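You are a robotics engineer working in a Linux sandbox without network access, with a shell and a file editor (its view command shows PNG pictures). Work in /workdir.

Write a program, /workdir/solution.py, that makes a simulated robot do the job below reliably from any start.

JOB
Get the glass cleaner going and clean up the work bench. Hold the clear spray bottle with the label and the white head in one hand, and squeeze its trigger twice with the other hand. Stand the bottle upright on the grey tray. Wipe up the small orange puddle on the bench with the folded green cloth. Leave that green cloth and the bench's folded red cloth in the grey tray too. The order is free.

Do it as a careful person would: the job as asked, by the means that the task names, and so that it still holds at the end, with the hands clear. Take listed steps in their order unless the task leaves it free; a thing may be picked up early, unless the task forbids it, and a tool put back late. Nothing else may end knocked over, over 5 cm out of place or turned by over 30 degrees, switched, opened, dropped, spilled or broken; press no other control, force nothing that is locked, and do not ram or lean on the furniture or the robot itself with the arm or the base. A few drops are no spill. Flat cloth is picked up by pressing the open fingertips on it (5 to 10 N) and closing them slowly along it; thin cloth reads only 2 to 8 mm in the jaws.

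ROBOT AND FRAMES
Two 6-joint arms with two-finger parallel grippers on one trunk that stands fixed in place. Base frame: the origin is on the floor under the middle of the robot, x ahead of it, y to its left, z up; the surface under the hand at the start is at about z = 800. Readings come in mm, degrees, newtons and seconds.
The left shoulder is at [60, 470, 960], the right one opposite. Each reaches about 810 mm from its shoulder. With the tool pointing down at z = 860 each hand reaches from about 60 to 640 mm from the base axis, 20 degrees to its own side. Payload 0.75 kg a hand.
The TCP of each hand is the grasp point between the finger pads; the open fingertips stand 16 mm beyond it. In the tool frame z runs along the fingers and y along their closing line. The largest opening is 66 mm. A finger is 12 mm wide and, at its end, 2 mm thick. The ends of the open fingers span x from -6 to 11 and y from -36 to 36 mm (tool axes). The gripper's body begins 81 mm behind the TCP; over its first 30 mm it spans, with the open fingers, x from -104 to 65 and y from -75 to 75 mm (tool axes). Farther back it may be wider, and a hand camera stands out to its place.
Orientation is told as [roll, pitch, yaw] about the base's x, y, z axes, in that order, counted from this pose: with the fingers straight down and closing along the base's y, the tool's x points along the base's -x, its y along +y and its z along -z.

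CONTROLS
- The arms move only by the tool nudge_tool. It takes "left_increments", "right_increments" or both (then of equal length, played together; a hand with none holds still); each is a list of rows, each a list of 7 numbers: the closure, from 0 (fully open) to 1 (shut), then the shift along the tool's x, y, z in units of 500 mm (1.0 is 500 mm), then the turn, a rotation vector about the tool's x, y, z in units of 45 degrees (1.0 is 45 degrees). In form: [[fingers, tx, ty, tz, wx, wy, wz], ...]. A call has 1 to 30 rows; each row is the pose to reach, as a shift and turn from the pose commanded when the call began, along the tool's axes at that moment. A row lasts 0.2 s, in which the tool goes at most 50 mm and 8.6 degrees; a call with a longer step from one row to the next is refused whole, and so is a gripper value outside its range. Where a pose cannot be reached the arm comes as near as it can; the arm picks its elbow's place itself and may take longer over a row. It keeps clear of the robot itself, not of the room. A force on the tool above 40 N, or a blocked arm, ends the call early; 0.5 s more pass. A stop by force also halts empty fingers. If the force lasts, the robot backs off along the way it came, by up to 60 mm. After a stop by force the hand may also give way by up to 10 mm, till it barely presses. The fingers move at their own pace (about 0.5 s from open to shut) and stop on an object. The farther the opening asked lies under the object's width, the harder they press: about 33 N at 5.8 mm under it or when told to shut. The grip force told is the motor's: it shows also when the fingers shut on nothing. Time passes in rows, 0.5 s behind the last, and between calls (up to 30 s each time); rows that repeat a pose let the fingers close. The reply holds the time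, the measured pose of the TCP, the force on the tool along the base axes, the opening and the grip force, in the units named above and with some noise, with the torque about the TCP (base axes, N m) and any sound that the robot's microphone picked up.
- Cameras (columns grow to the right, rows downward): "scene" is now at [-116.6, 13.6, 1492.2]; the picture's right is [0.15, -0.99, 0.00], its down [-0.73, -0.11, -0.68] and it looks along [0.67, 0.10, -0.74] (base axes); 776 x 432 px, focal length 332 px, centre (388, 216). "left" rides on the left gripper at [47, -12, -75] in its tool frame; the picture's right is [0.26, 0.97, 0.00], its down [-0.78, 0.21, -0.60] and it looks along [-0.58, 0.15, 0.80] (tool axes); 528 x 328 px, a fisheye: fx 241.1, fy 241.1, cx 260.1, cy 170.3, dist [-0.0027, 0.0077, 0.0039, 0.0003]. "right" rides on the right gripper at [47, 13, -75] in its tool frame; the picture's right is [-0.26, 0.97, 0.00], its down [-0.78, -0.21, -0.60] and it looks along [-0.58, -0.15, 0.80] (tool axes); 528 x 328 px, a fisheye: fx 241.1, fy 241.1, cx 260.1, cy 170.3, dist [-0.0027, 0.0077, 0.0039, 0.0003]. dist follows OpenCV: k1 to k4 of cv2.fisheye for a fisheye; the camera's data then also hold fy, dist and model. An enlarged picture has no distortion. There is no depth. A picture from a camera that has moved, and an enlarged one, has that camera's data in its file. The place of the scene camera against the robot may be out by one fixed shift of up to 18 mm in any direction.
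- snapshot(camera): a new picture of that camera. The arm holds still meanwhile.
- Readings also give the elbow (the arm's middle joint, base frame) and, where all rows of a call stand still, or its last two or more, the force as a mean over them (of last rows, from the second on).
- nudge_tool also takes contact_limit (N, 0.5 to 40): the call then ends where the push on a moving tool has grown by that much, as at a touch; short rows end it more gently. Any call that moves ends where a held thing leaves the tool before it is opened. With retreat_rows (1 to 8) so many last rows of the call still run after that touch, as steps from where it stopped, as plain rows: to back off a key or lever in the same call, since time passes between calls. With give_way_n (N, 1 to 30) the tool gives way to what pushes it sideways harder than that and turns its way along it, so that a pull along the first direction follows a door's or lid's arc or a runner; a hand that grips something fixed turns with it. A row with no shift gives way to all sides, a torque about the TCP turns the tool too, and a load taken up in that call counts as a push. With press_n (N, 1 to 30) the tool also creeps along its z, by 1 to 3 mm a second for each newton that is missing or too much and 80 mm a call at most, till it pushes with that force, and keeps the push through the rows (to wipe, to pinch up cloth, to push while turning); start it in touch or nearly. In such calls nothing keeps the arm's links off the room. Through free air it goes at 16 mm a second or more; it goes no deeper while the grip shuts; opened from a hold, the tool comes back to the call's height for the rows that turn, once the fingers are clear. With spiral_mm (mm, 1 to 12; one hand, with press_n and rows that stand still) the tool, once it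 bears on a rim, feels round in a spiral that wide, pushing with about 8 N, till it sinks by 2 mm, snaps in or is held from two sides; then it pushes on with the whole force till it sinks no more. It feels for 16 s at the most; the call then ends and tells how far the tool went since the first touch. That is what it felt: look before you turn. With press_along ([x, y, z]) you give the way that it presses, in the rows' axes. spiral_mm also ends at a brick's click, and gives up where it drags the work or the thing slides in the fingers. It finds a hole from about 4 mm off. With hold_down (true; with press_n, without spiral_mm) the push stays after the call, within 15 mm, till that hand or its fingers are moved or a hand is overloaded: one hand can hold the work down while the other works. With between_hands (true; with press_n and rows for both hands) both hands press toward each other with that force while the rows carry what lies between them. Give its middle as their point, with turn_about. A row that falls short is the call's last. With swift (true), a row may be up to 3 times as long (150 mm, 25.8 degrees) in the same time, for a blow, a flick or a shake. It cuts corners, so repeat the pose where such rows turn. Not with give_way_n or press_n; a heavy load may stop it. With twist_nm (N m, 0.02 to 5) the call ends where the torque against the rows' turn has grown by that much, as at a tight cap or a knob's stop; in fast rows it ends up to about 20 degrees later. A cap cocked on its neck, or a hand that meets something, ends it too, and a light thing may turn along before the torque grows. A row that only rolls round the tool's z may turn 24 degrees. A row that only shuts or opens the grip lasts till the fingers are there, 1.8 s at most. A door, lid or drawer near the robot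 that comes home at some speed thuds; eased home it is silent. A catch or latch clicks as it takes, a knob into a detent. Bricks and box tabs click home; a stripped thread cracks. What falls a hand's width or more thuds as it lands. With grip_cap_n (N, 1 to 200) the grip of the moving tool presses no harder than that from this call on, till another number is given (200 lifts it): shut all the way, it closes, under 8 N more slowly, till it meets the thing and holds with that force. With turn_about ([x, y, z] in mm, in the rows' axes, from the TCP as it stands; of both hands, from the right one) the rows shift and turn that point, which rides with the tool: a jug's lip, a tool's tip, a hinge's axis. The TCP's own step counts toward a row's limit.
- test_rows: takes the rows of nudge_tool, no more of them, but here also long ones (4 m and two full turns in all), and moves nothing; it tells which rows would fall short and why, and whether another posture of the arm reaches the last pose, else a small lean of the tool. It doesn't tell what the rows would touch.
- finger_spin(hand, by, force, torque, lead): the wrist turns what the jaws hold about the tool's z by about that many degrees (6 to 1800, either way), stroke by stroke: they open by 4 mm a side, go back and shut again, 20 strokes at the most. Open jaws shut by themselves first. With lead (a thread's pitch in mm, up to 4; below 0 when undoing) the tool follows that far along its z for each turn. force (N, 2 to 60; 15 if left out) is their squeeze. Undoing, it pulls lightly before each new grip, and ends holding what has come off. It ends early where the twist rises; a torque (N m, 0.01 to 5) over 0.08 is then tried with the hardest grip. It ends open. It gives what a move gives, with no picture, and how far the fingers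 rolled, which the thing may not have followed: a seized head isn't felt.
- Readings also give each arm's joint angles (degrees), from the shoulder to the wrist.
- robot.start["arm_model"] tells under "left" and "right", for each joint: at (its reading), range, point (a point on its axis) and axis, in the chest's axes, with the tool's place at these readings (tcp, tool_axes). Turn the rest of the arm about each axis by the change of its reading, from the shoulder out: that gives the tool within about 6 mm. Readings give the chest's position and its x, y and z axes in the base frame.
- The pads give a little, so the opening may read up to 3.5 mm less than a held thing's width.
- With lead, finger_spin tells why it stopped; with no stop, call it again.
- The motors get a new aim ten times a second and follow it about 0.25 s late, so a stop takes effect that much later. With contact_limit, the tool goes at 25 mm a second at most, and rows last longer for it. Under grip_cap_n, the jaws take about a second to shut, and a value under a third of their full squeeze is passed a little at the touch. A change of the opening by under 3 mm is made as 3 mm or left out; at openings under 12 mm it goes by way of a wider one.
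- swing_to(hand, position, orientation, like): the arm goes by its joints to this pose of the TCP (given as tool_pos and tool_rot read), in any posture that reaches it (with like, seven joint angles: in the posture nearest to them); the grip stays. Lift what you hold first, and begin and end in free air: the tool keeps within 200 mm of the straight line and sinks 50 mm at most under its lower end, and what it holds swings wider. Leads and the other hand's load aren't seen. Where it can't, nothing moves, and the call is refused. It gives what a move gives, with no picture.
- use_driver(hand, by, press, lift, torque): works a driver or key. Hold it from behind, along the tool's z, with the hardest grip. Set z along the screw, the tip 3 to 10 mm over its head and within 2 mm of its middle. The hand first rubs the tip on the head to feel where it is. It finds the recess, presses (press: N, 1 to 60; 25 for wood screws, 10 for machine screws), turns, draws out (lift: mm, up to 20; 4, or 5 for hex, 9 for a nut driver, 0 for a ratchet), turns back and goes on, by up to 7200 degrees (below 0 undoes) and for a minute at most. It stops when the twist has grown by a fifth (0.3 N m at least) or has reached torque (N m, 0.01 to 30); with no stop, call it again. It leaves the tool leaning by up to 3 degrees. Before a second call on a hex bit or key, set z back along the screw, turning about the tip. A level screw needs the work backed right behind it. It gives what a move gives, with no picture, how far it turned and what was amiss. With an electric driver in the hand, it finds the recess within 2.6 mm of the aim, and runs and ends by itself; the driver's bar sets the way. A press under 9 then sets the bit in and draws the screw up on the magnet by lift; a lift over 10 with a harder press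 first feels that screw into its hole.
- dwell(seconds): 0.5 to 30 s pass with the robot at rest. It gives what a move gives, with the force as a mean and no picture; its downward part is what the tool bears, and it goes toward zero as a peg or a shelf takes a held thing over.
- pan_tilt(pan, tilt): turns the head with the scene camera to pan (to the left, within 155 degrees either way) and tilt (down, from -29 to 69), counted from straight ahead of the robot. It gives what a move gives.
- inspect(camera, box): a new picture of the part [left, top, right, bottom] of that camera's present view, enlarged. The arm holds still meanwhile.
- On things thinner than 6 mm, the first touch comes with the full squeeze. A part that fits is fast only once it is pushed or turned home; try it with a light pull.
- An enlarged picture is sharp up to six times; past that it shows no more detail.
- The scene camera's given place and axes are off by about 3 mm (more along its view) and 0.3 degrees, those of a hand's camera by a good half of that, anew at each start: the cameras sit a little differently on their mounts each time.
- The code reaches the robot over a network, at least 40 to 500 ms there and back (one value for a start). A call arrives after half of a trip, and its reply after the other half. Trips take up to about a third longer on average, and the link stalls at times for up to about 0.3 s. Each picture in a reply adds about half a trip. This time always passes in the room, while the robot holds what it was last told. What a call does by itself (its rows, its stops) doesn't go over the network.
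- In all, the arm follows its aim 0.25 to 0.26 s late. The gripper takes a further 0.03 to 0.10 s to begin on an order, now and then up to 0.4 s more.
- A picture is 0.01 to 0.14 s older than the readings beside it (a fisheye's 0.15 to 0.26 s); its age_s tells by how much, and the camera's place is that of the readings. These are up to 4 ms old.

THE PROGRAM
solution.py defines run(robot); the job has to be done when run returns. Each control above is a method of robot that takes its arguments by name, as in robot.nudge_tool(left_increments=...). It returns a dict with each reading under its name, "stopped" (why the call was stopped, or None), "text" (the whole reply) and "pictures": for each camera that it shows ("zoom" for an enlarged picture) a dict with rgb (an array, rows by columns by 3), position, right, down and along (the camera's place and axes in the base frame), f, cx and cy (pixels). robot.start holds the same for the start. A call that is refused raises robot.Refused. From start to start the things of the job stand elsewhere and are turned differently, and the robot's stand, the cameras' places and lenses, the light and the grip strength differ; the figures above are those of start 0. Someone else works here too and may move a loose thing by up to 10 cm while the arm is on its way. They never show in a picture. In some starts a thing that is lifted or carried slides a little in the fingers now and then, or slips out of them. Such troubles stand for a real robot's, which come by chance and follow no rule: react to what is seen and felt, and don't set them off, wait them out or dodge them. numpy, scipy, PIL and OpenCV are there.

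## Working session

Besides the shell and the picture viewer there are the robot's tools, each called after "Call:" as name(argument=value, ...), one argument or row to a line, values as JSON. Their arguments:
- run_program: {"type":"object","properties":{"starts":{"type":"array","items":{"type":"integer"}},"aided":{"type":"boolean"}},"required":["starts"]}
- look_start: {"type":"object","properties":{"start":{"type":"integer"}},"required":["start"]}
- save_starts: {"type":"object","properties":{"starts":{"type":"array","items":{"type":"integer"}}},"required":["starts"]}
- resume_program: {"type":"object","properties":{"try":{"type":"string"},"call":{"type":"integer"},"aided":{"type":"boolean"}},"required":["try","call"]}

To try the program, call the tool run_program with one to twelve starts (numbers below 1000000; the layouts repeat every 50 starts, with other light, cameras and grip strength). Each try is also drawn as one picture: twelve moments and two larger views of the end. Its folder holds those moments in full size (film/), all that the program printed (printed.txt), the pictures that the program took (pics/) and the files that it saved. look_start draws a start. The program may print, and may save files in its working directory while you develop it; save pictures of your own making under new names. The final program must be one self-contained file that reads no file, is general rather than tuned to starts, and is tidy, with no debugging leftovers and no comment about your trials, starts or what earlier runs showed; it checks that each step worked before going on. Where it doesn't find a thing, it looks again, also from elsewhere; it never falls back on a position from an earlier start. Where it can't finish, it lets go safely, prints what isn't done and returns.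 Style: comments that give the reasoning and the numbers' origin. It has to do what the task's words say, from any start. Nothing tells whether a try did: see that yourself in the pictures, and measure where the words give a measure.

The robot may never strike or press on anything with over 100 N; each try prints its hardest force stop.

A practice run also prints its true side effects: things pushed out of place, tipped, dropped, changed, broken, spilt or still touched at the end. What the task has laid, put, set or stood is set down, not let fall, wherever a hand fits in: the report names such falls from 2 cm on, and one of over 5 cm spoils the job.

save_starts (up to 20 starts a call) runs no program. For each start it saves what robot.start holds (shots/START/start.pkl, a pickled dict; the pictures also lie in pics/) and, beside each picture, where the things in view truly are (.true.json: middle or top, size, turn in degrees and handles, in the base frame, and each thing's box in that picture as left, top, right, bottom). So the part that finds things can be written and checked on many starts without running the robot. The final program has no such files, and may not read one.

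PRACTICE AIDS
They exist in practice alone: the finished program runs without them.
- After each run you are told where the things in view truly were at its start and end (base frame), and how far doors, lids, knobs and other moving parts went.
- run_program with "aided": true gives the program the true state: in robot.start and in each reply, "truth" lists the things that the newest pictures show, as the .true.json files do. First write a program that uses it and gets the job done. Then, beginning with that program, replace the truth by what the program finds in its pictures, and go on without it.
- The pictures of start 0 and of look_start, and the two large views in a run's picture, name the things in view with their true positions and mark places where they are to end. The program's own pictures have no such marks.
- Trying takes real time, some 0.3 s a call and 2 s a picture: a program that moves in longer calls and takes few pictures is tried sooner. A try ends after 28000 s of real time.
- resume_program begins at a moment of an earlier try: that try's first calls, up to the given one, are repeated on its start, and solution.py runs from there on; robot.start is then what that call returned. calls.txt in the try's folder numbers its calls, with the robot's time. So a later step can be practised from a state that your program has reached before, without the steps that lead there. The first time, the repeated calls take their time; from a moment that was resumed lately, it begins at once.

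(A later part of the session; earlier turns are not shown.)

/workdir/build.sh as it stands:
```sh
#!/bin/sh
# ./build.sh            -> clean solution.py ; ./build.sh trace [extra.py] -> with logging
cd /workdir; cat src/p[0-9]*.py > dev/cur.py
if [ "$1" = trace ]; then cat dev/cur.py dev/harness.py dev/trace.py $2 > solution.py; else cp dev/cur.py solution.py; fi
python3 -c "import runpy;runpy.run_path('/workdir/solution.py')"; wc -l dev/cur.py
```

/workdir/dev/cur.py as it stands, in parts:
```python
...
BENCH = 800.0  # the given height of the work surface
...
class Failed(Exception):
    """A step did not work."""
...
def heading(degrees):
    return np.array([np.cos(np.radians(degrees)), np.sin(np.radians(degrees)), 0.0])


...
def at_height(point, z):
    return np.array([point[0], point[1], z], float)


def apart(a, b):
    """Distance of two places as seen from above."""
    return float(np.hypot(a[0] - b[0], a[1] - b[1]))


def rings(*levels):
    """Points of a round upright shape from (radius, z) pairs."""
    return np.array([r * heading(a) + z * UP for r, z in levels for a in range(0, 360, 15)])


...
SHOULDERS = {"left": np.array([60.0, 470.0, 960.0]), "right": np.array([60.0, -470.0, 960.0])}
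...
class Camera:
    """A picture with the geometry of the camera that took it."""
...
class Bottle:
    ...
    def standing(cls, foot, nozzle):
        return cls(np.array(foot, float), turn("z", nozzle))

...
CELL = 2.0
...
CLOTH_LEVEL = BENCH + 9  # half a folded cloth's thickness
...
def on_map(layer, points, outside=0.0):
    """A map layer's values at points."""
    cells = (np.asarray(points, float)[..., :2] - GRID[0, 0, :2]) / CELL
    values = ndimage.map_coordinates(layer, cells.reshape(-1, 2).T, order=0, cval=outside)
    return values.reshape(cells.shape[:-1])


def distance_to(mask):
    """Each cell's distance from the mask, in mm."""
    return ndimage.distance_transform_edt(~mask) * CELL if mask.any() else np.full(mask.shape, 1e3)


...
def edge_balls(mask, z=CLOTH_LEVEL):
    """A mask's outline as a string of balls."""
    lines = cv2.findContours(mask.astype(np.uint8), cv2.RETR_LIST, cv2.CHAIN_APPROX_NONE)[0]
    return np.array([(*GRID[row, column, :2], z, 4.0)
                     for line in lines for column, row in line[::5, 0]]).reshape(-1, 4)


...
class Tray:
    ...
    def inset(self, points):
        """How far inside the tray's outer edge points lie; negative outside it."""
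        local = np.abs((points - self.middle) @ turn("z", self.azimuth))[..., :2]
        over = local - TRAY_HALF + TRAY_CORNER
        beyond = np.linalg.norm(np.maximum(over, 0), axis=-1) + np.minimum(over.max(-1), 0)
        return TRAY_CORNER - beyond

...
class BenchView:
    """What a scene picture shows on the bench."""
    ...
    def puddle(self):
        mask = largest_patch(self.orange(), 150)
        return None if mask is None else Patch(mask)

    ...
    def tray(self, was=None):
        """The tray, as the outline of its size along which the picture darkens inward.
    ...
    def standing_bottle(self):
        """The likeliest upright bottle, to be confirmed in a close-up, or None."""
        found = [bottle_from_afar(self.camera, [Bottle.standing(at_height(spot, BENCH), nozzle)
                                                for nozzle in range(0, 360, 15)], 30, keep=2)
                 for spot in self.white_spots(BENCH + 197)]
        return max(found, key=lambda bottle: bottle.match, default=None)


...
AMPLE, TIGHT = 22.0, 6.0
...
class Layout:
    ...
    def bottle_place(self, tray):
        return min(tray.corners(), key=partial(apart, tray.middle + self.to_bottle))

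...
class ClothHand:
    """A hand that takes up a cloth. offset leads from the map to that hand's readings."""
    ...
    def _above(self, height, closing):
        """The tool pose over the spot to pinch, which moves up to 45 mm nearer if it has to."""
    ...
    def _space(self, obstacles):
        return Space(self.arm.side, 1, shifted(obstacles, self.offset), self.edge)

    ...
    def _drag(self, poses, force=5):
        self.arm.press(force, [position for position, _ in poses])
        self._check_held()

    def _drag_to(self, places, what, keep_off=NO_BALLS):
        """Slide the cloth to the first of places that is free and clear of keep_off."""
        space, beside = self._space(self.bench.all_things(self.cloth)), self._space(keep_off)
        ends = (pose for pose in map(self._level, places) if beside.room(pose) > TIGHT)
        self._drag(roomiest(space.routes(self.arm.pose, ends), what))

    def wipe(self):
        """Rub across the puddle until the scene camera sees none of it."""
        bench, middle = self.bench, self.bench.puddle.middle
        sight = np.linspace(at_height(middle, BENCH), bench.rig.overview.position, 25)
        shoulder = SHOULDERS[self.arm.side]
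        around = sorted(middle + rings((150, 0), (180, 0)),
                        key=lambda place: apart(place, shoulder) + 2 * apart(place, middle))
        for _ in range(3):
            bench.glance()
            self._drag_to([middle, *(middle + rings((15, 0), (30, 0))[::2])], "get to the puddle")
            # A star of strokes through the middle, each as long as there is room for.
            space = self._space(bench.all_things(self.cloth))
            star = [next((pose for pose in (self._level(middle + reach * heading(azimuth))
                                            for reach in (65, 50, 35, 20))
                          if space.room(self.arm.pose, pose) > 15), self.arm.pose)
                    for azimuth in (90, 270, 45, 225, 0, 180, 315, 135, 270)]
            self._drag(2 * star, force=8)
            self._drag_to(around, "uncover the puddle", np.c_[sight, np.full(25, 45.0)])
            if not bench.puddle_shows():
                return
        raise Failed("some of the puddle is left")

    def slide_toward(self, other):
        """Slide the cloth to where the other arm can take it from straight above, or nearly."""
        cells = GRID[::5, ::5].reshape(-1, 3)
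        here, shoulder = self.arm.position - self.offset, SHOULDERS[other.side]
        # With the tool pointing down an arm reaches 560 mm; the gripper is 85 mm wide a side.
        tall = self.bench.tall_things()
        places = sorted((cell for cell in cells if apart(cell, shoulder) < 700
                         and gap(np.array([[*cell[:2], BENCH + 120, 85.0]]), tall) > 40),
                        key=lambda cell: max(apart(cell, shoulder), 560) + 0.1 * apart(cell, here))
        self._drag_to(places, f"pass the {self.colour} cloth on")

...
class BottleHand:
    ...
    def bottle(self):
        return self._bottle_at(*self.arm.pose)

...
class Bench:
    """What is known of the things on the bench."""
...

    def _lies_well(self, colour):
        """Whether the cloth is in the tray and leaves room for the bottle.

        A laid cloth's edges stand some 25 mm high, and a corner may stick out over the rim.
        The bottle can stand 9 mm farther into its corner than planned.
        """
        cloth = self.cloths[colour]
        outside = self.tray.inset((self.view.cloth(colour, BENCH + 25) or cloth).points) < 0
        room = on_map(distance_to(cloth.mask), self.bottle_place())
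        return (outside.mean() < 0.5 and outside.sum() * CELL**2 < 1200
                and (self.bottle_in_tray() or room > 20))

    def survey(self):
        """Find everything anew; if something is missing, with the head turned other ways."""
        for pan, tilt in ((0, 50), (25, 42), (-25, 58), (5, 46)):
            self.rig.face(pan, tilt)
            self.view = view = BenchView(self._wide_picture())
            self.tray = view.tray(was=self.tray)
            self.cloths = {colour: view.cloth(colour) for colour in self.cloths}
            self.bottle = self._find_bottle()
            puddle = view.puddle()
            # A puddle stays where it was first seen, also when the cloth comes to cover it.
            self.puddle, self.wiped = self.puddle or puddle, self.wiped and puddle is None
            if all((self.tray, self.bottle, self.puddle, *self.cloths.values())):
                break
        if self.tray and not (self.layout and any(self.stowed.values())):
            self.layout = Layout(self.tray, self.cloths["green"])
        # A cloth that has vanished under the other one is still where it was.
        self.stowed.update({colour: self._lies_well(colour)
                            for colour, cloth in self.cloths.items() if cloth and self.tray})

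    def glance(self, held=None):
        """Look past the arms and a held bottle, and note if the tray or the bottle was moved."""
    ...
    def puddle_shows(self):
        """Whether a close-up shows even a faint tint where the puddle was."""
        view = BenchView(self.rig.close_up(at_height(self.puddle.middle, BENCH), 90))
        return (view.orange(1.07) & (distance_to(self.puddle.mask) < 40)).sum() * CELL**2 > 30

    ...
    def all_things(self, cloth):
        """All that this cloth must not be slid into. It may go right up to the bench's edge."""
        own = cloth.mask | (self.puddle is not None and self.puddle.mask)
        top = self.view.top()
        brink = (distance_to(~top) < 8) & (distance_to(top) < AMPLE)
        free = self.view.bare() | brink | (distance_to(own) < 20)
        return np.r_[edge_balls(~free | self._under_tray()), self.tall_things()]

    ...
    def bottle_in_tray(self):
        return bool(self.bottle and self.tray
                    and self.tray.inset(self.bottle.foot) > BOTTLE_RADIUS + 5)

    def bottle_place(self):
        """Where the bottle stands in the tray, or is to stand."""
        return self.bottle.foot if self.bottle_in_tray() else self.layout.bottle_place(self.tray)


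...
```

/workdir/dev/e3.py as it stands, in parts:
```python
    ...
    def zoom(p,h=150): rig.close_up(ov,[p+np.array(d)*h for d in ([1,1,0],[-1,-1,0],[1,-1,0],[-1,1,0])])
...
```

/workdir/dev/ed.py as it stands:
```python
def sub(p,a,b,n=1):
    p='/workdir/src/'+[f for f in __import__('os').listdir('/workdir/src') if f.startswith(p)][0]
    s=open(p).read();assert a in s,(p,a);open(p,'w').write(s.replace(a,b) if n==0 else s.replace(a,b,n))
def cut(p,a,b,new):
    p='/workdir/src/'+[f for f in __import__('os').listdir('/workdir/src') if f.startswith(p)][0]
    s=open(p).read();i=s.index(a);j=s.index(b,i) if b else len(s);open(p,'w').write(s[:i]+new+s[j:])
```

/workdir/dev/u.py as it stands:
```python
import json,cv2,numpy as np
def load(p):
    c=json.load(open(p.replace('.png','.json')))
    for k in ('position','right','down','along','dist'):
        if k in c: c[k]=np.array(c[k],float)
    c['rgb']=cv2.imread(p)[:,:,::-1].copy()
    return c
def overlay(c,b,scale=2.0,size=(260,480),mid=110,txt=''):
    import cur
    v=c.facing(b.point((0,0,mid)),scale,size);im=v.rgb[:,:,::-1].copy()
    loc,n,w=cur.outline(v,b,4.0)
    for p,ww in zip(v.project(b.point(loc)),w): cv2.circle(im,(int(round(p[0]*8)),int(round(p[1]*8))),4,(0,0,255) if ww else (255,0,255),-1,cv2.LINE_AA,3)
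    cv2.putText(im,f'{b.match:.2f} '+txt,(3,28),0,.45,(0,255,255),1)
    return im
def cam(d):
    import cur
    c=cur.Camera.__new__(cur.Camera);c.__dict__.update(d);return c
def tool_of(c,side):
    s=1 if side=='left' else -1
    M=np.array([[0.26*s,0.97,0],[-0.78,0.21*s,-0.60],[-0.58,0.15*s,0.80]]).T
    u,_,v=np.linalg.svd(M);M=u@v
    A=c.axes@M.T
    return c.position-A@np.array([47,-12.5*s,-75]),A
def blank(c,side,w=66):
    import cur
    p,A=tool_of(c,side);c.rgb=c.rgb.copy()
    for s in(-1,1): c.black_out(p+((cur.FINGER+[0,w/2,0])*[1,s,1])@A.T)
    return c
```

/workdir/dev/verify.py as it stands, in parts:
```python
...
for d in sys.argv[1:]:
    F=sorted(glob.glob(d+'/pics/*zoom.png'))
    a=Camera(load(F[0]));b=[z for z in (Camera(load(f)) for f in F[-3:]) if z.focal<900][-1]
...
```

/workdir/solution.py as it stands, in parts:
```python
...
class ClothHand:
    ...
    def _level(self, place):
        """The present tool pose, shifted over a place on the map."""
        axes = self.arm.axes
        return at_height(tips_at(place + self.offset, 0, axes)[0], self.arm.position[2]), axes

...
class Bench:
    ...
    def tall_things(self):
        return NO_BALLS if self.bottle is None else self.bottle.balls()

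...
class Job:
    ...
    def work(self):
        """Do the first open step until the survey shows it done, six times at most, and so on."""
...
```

View /workdir/tmp/a.png

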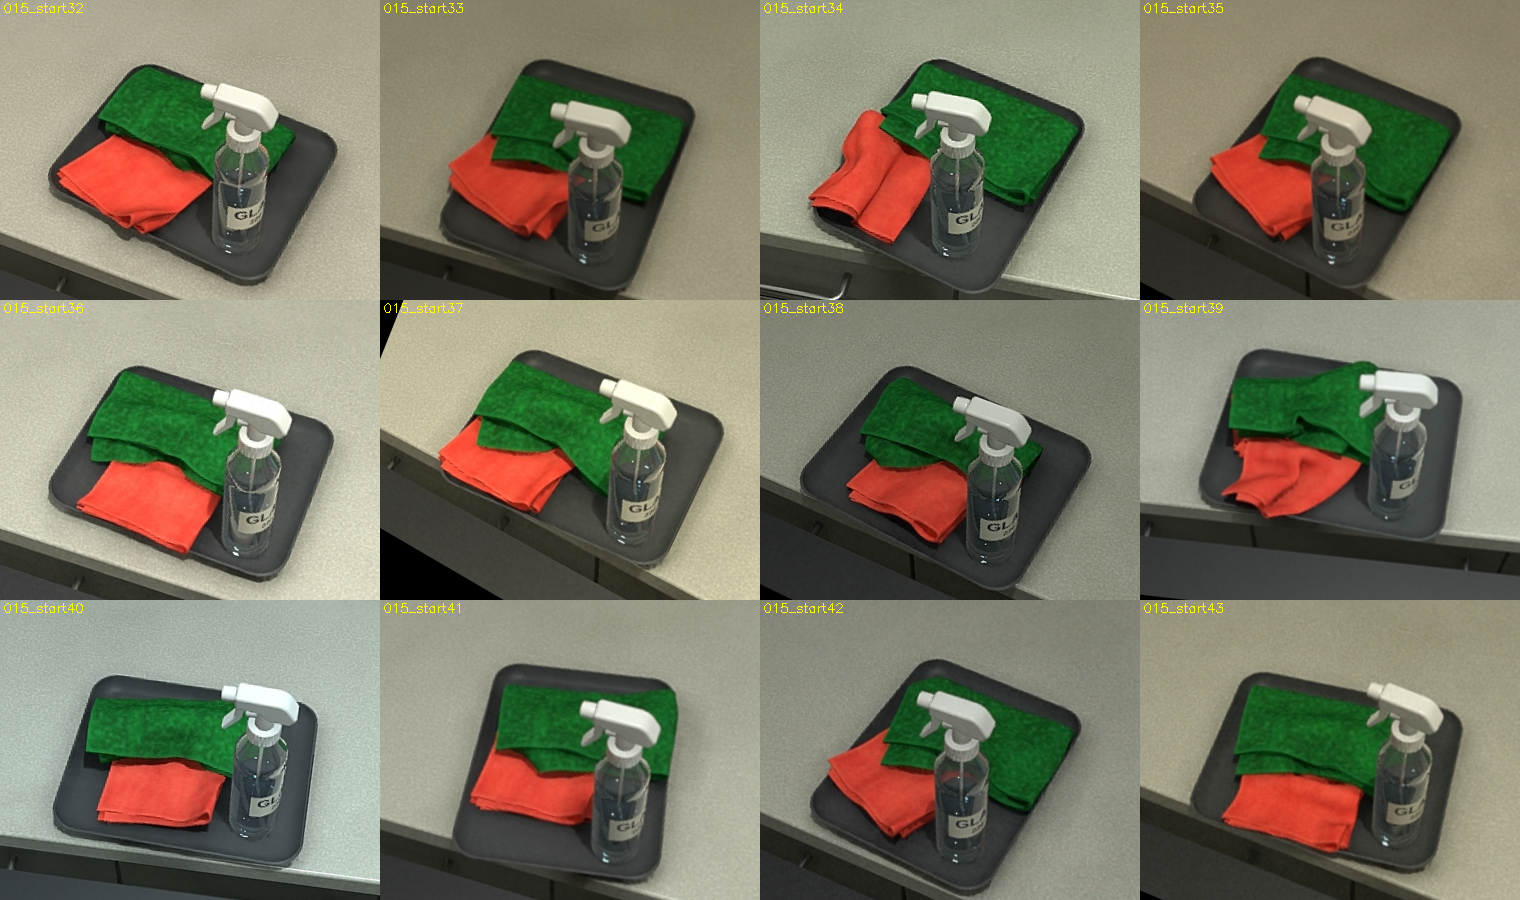

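View /workdir/tmp/c.png

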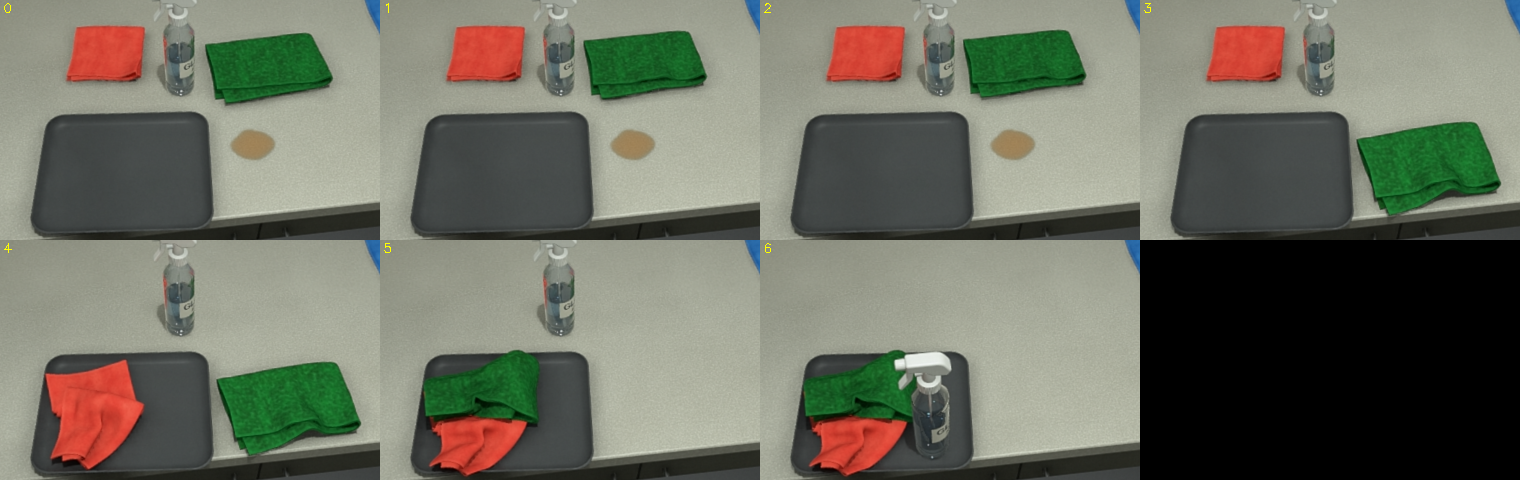

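```bash
cd /workdir && cat > tmp/e5.py <<'EOF'
import sys; sys.path.insert(0,'dev')
from ed import *
cut('p7','    def wipe(self):','    def slide_toward(','''    def _rub(self, margin):
        """A star of strokes about the present place, twice over. Each is as long as the puddle
        (65 mm), or as can be while keeping margin mm from other things."""
        space, (here, axes) = self._space(self.bench.all_things(self.cloth)), self.arm.pose

        def stroke(azimuth):
            ends = ((here + reach * heading(azimuth), axes) for reach in range(65, 0, -6))
            return next((end for end in ends if space.room((here, axes), end) > margin),
                        (here, axes))

        self._drag(2 * [stroke(a) for a in (90, 270, 45, 225, 0, 180, 315, 135, 270)], force=8)

    def wipe(self):
        """Rub across the puddle until the scene camera sees none of it."""
        bench, middle, shoulder = self.bench, self.bench.puddle.middle, SHOULDERS[self.arm.side]
        # Close to the tray the cloth cannot be centred on the puddle; then its end has to do.
        over = [middle, *(middle + rings((15, 0), (30, 0), (45, 0), (60, 0))[::2])]
        around = sorted(middle + rings((150, 0), (180, 0)),
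                        key=lambda place: apart(place, shoulder) + 2 * apart(place, middle))
        sight = np.linspace(at_height(middle, BENCH), bench.rig.overview.position, 25)
        for margin in (15, 10, TIGHT):
            bench.glance()
            self._drag_to(over, "get to the puddle")
            self._rub(margin)
            self._drag_to(around, "uncover the puddle", np.c_[sight, np.full(25, 45.0)])
            if not bench.puddle_shows():
                return
        raise Failed("some of the puddle is left")

''')
cut('p9','    def _lies_well(','    def survey(','''    def _lies_well(self, colour):
        """Whether the cloth is in the tray and leaves room for the bottle.

        A laid cloth's edges stand some 25 mm high. A corner may stick out over the rim by a
        twentieth of the smaller cloth; it takes a tenth to be worth working beside the bottle.
        The bottle can stand 9 mm farther into its corner than planned.
        """
        cloth = self.cloths[colour]
        outside = self.tray.inset((self.view.cloth(colour, BENCH + 25) or cloth).points) < 0
        room = on_map(distance_to(cloth.mask), self.bottle_place())
        most_outside, least_room = (1600, 0) if self.bottle_in_tray() else (800, 20)
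        return (outside.mean() < 0.5 and outside.sum() * CELL**2 < most_outside
                and room >= least_room)

''')
EOF
python3 tmp/e5.py && ./build.sh && awk 'length>100' solution.py; cat > dev/t9.py <<'EOF'
# offline dry run of the wipe plan on the first survey of runs
import sys,glob,types,time; sys.path.insert(0,'dev')
from cur import *
from u import *
rng=np.random.default_rng(0)
for d in sys.argv[1:]:
    F=sorted(glob.glob(d+'/pics/*zoom.png'));c=Camera(load(F[0]));v=BenchView(c)
    b=Bench(types.SimpleNamespace(overview=c));b.view=v;b.tray=v.tray();b.puddle=v.puddle();b.cloths={k:v.cloth(k) for k in b.cloths}
    r=v.standing_bottle();b.bottle=Bottle.standing(at_height(r.foot,800),r.nozzle);b.glance=lambda:None;n=[0]
    def shows(): n[0]+=1;return n[0]<2
    b.puddle_shows=shows
    arm=types.SimpleNamespace(side='right');h=ClothHand(b,arm,'green');arm.position,arm.axes=h._above(CLOTH_LEVEL,h.cloth.long_side);arm.pose=(arm.position,arm.axes)
    h.edge=edge_balls(h.cloth.mask)[::2];h.edge[:,:3]=(h.edge[:,:3]-arm.position)@arm.axes;h.edge[:,1]*=1-30/np.ptp(h.edge[:,1]);o=[]
    def drag(P,force=5):
        o.append(' '.join('%d,%d'%tuple((p-b.puddle.middle)[:2]) for p,_ in P[:9]));arm.position=P[-1][0]+[*rng.uniform(-8,8,2),0];arm.pose=(arm.position,arm.axes)
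    h._drag=drag;t=time.time();h.wipe();print(d[-7:],round(time.time()-t),'s',' | '.join(o))
EOF
python3 dev/t9.py runs/015_start39 runs/015_start40 runs/014_start26 runs/014_start20
```

```text
1726 dev/cur.py
start39 1 s -30,-51 | -27,-44 -27,-120 -20,-47 -44,-71 37,-55 -44,-55 18,-101 -39,-43 -27,-120 | -38,-144 | -30,-51 | -28,-43 -28,-113 -20,-40 -48,-68 36,-48 -51,-48 17,-94 -40,-36 -28,-113 | -38,-144
start40 1 s 0,-30 | 5,-26 5,-102 17,-25 -40,-83 70,-37 -41,-37 51,-83 -10,-21 5,-102 | 0,-150 | 0,-30 | -3,-20 -3,-96 8,-19 -49,-77 61,-31 -44,-31 42,-77 -15,-19 -3,-96 | 0,-150
start26 1 s 0,-30 | 1,-20 1,-96 18,-15 -44,-77 66,-31 -45,-31 47,-77 -5,-24 1,-96 | -38,-144 | 0,-30 | 3,-14 3,-96 23,-11 -42,-77 68,-31 -49,-31 48,-77 -9,-19 3,-96 | -38,-144
start20 1 s 44,-77 0,0 | 0,41 0,-58 20,26 -46,-39 22,6 -47,6 45,-39 -46,52 0,-58 | -38,-144 | 0,0 | 1,44 1,-67 26,22 -44,-48 36,-2 -51,-2 47,-48 -44,43 1,-67 | -38,-144
```

```bash
cd /workdir && cat > tmp/e6.py <<'EOF'
import sys; sys.path.insert(0,'dev')
from ed import *
cut('p7','    def _rub(self','    def slide_toward(','''    def _rub(self, middle):
        """Slide the cloth over middle and go twice through a star of strokes, each as long as
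        the puddle (65 mm) or as there is room for."""
        flat, tall = map(self._space, (self.bench.all_things(self.cloth), self.bench.tall_things()))

        def is_free(place, margin=2):
            # It does no harm if the soft cloth grazes the tray, but the bottle could topple.
            return flat.room(self._level(place)) > margin and tall.room(self._level(place)) > 15

        # Beside the tray the cloth cannot be centred on the puddle; then its end does the work.
        near = [middle, *(middle + rings(*((radius, 0) for radius in range(5, 61, 5)))[::2])]
        centre = next((place for place in near if is_free(place, margin=12)), middle)
        self._drag_to([centre], "get to the puddle")
        rays = (np.linspace(centre, centre + 65 * heading(azimuth), 14)
                for azimuth in (90, 270, 45, 225, 0, 180, 315, 135, 270))
        star = [self._level([centre, *itertools.takewhile(is_free, ray)][-1]) for ray in rays]
        self._drag(2 * star, force=8)

    def wipe(self):
        """Rub across the puddle until the scene camera sees none of it."""
        bench, middle, shoulder = self.bench, self.bench.puddle.middle, SHOULDERS[self.arm.side]
        around = sorted(middle + rings((150, 0), (180, 0)),
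                        key=lambda place: apart(place, shoulder) + 2 * apart(place, middle))
        sight = np.linspace(at_height(middle, BENCH), bench.rig.overview.position, 25)
        for _ in range(3):
            bench.glance()
            self._rub(middle)
            self._drag_to(around, "uncover the puddle", np.c_[sight, np.full(25, 45.0)])
            if not bench.puddle_shows():
                return
        raise Failed("some of the puddle is left")

''')
EOF
python3 tmp/e6.py && ./build.sh && awk 'length>100' solution.py; sed -i 's/return n\[0\]<2/return False/' dev/t9.py; python3 dev/t9.py runs/015_start39 runs/015_start40 runs/014_start26 runs/014_start20 runs/014_start22 runs/014_start23 runs/014_start24 runs/015_start37
```

```text
1729 dev/cur.py
start39 1 s 0,-45 | 0,-35 0,-110 14,-30 -45,-90 65,-45 -60,-45 45,-90 -10,-34 0,-110 | -38,-144
start40 1 s 0,-20 | 0,-10 0,-85 7,-12 -45,-65 60,-20 -55,-20 45,-65 -10,-9 0,-85 | 0,-150
start26 1 s 0,-20 | 0,-10 0,-85 14,-5 -45,-65 50,-20 -60,-20 45,-65 -10,-9 0,-85 | -38,-144
start20 0 s 44,-77 0,0 | 0,40 0,-65 21,21 -45,-45 30,0 -60,0 45,-45 -45,45 0,-65 | -38,-144
start22 0 s 44,-78 0,0 | 0,40 0,-65 21,21 -45,-45 30,0 -60,0 45,-45 -45,45 0,-65 | -38,-144
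start23 0 s 0,-5 | 0,5 0,-69 10,5 -45,-50 35,-5 -60,-4 45,-50 -10,5 0,-69 | -38,-144
start24 0 s 40,-78 -4,0 | -4,29 -4,-65 20,24 -50,-46 30,0 -64,0 41,-46 -39,35 -4,-65 | -42,-145
start37 0 s 45,-78 0,0 | 0,40 0,-64 21,21 -45,-45 30,0 -60,0 45,-45 -45,45 0,-64 | -38,-144
```

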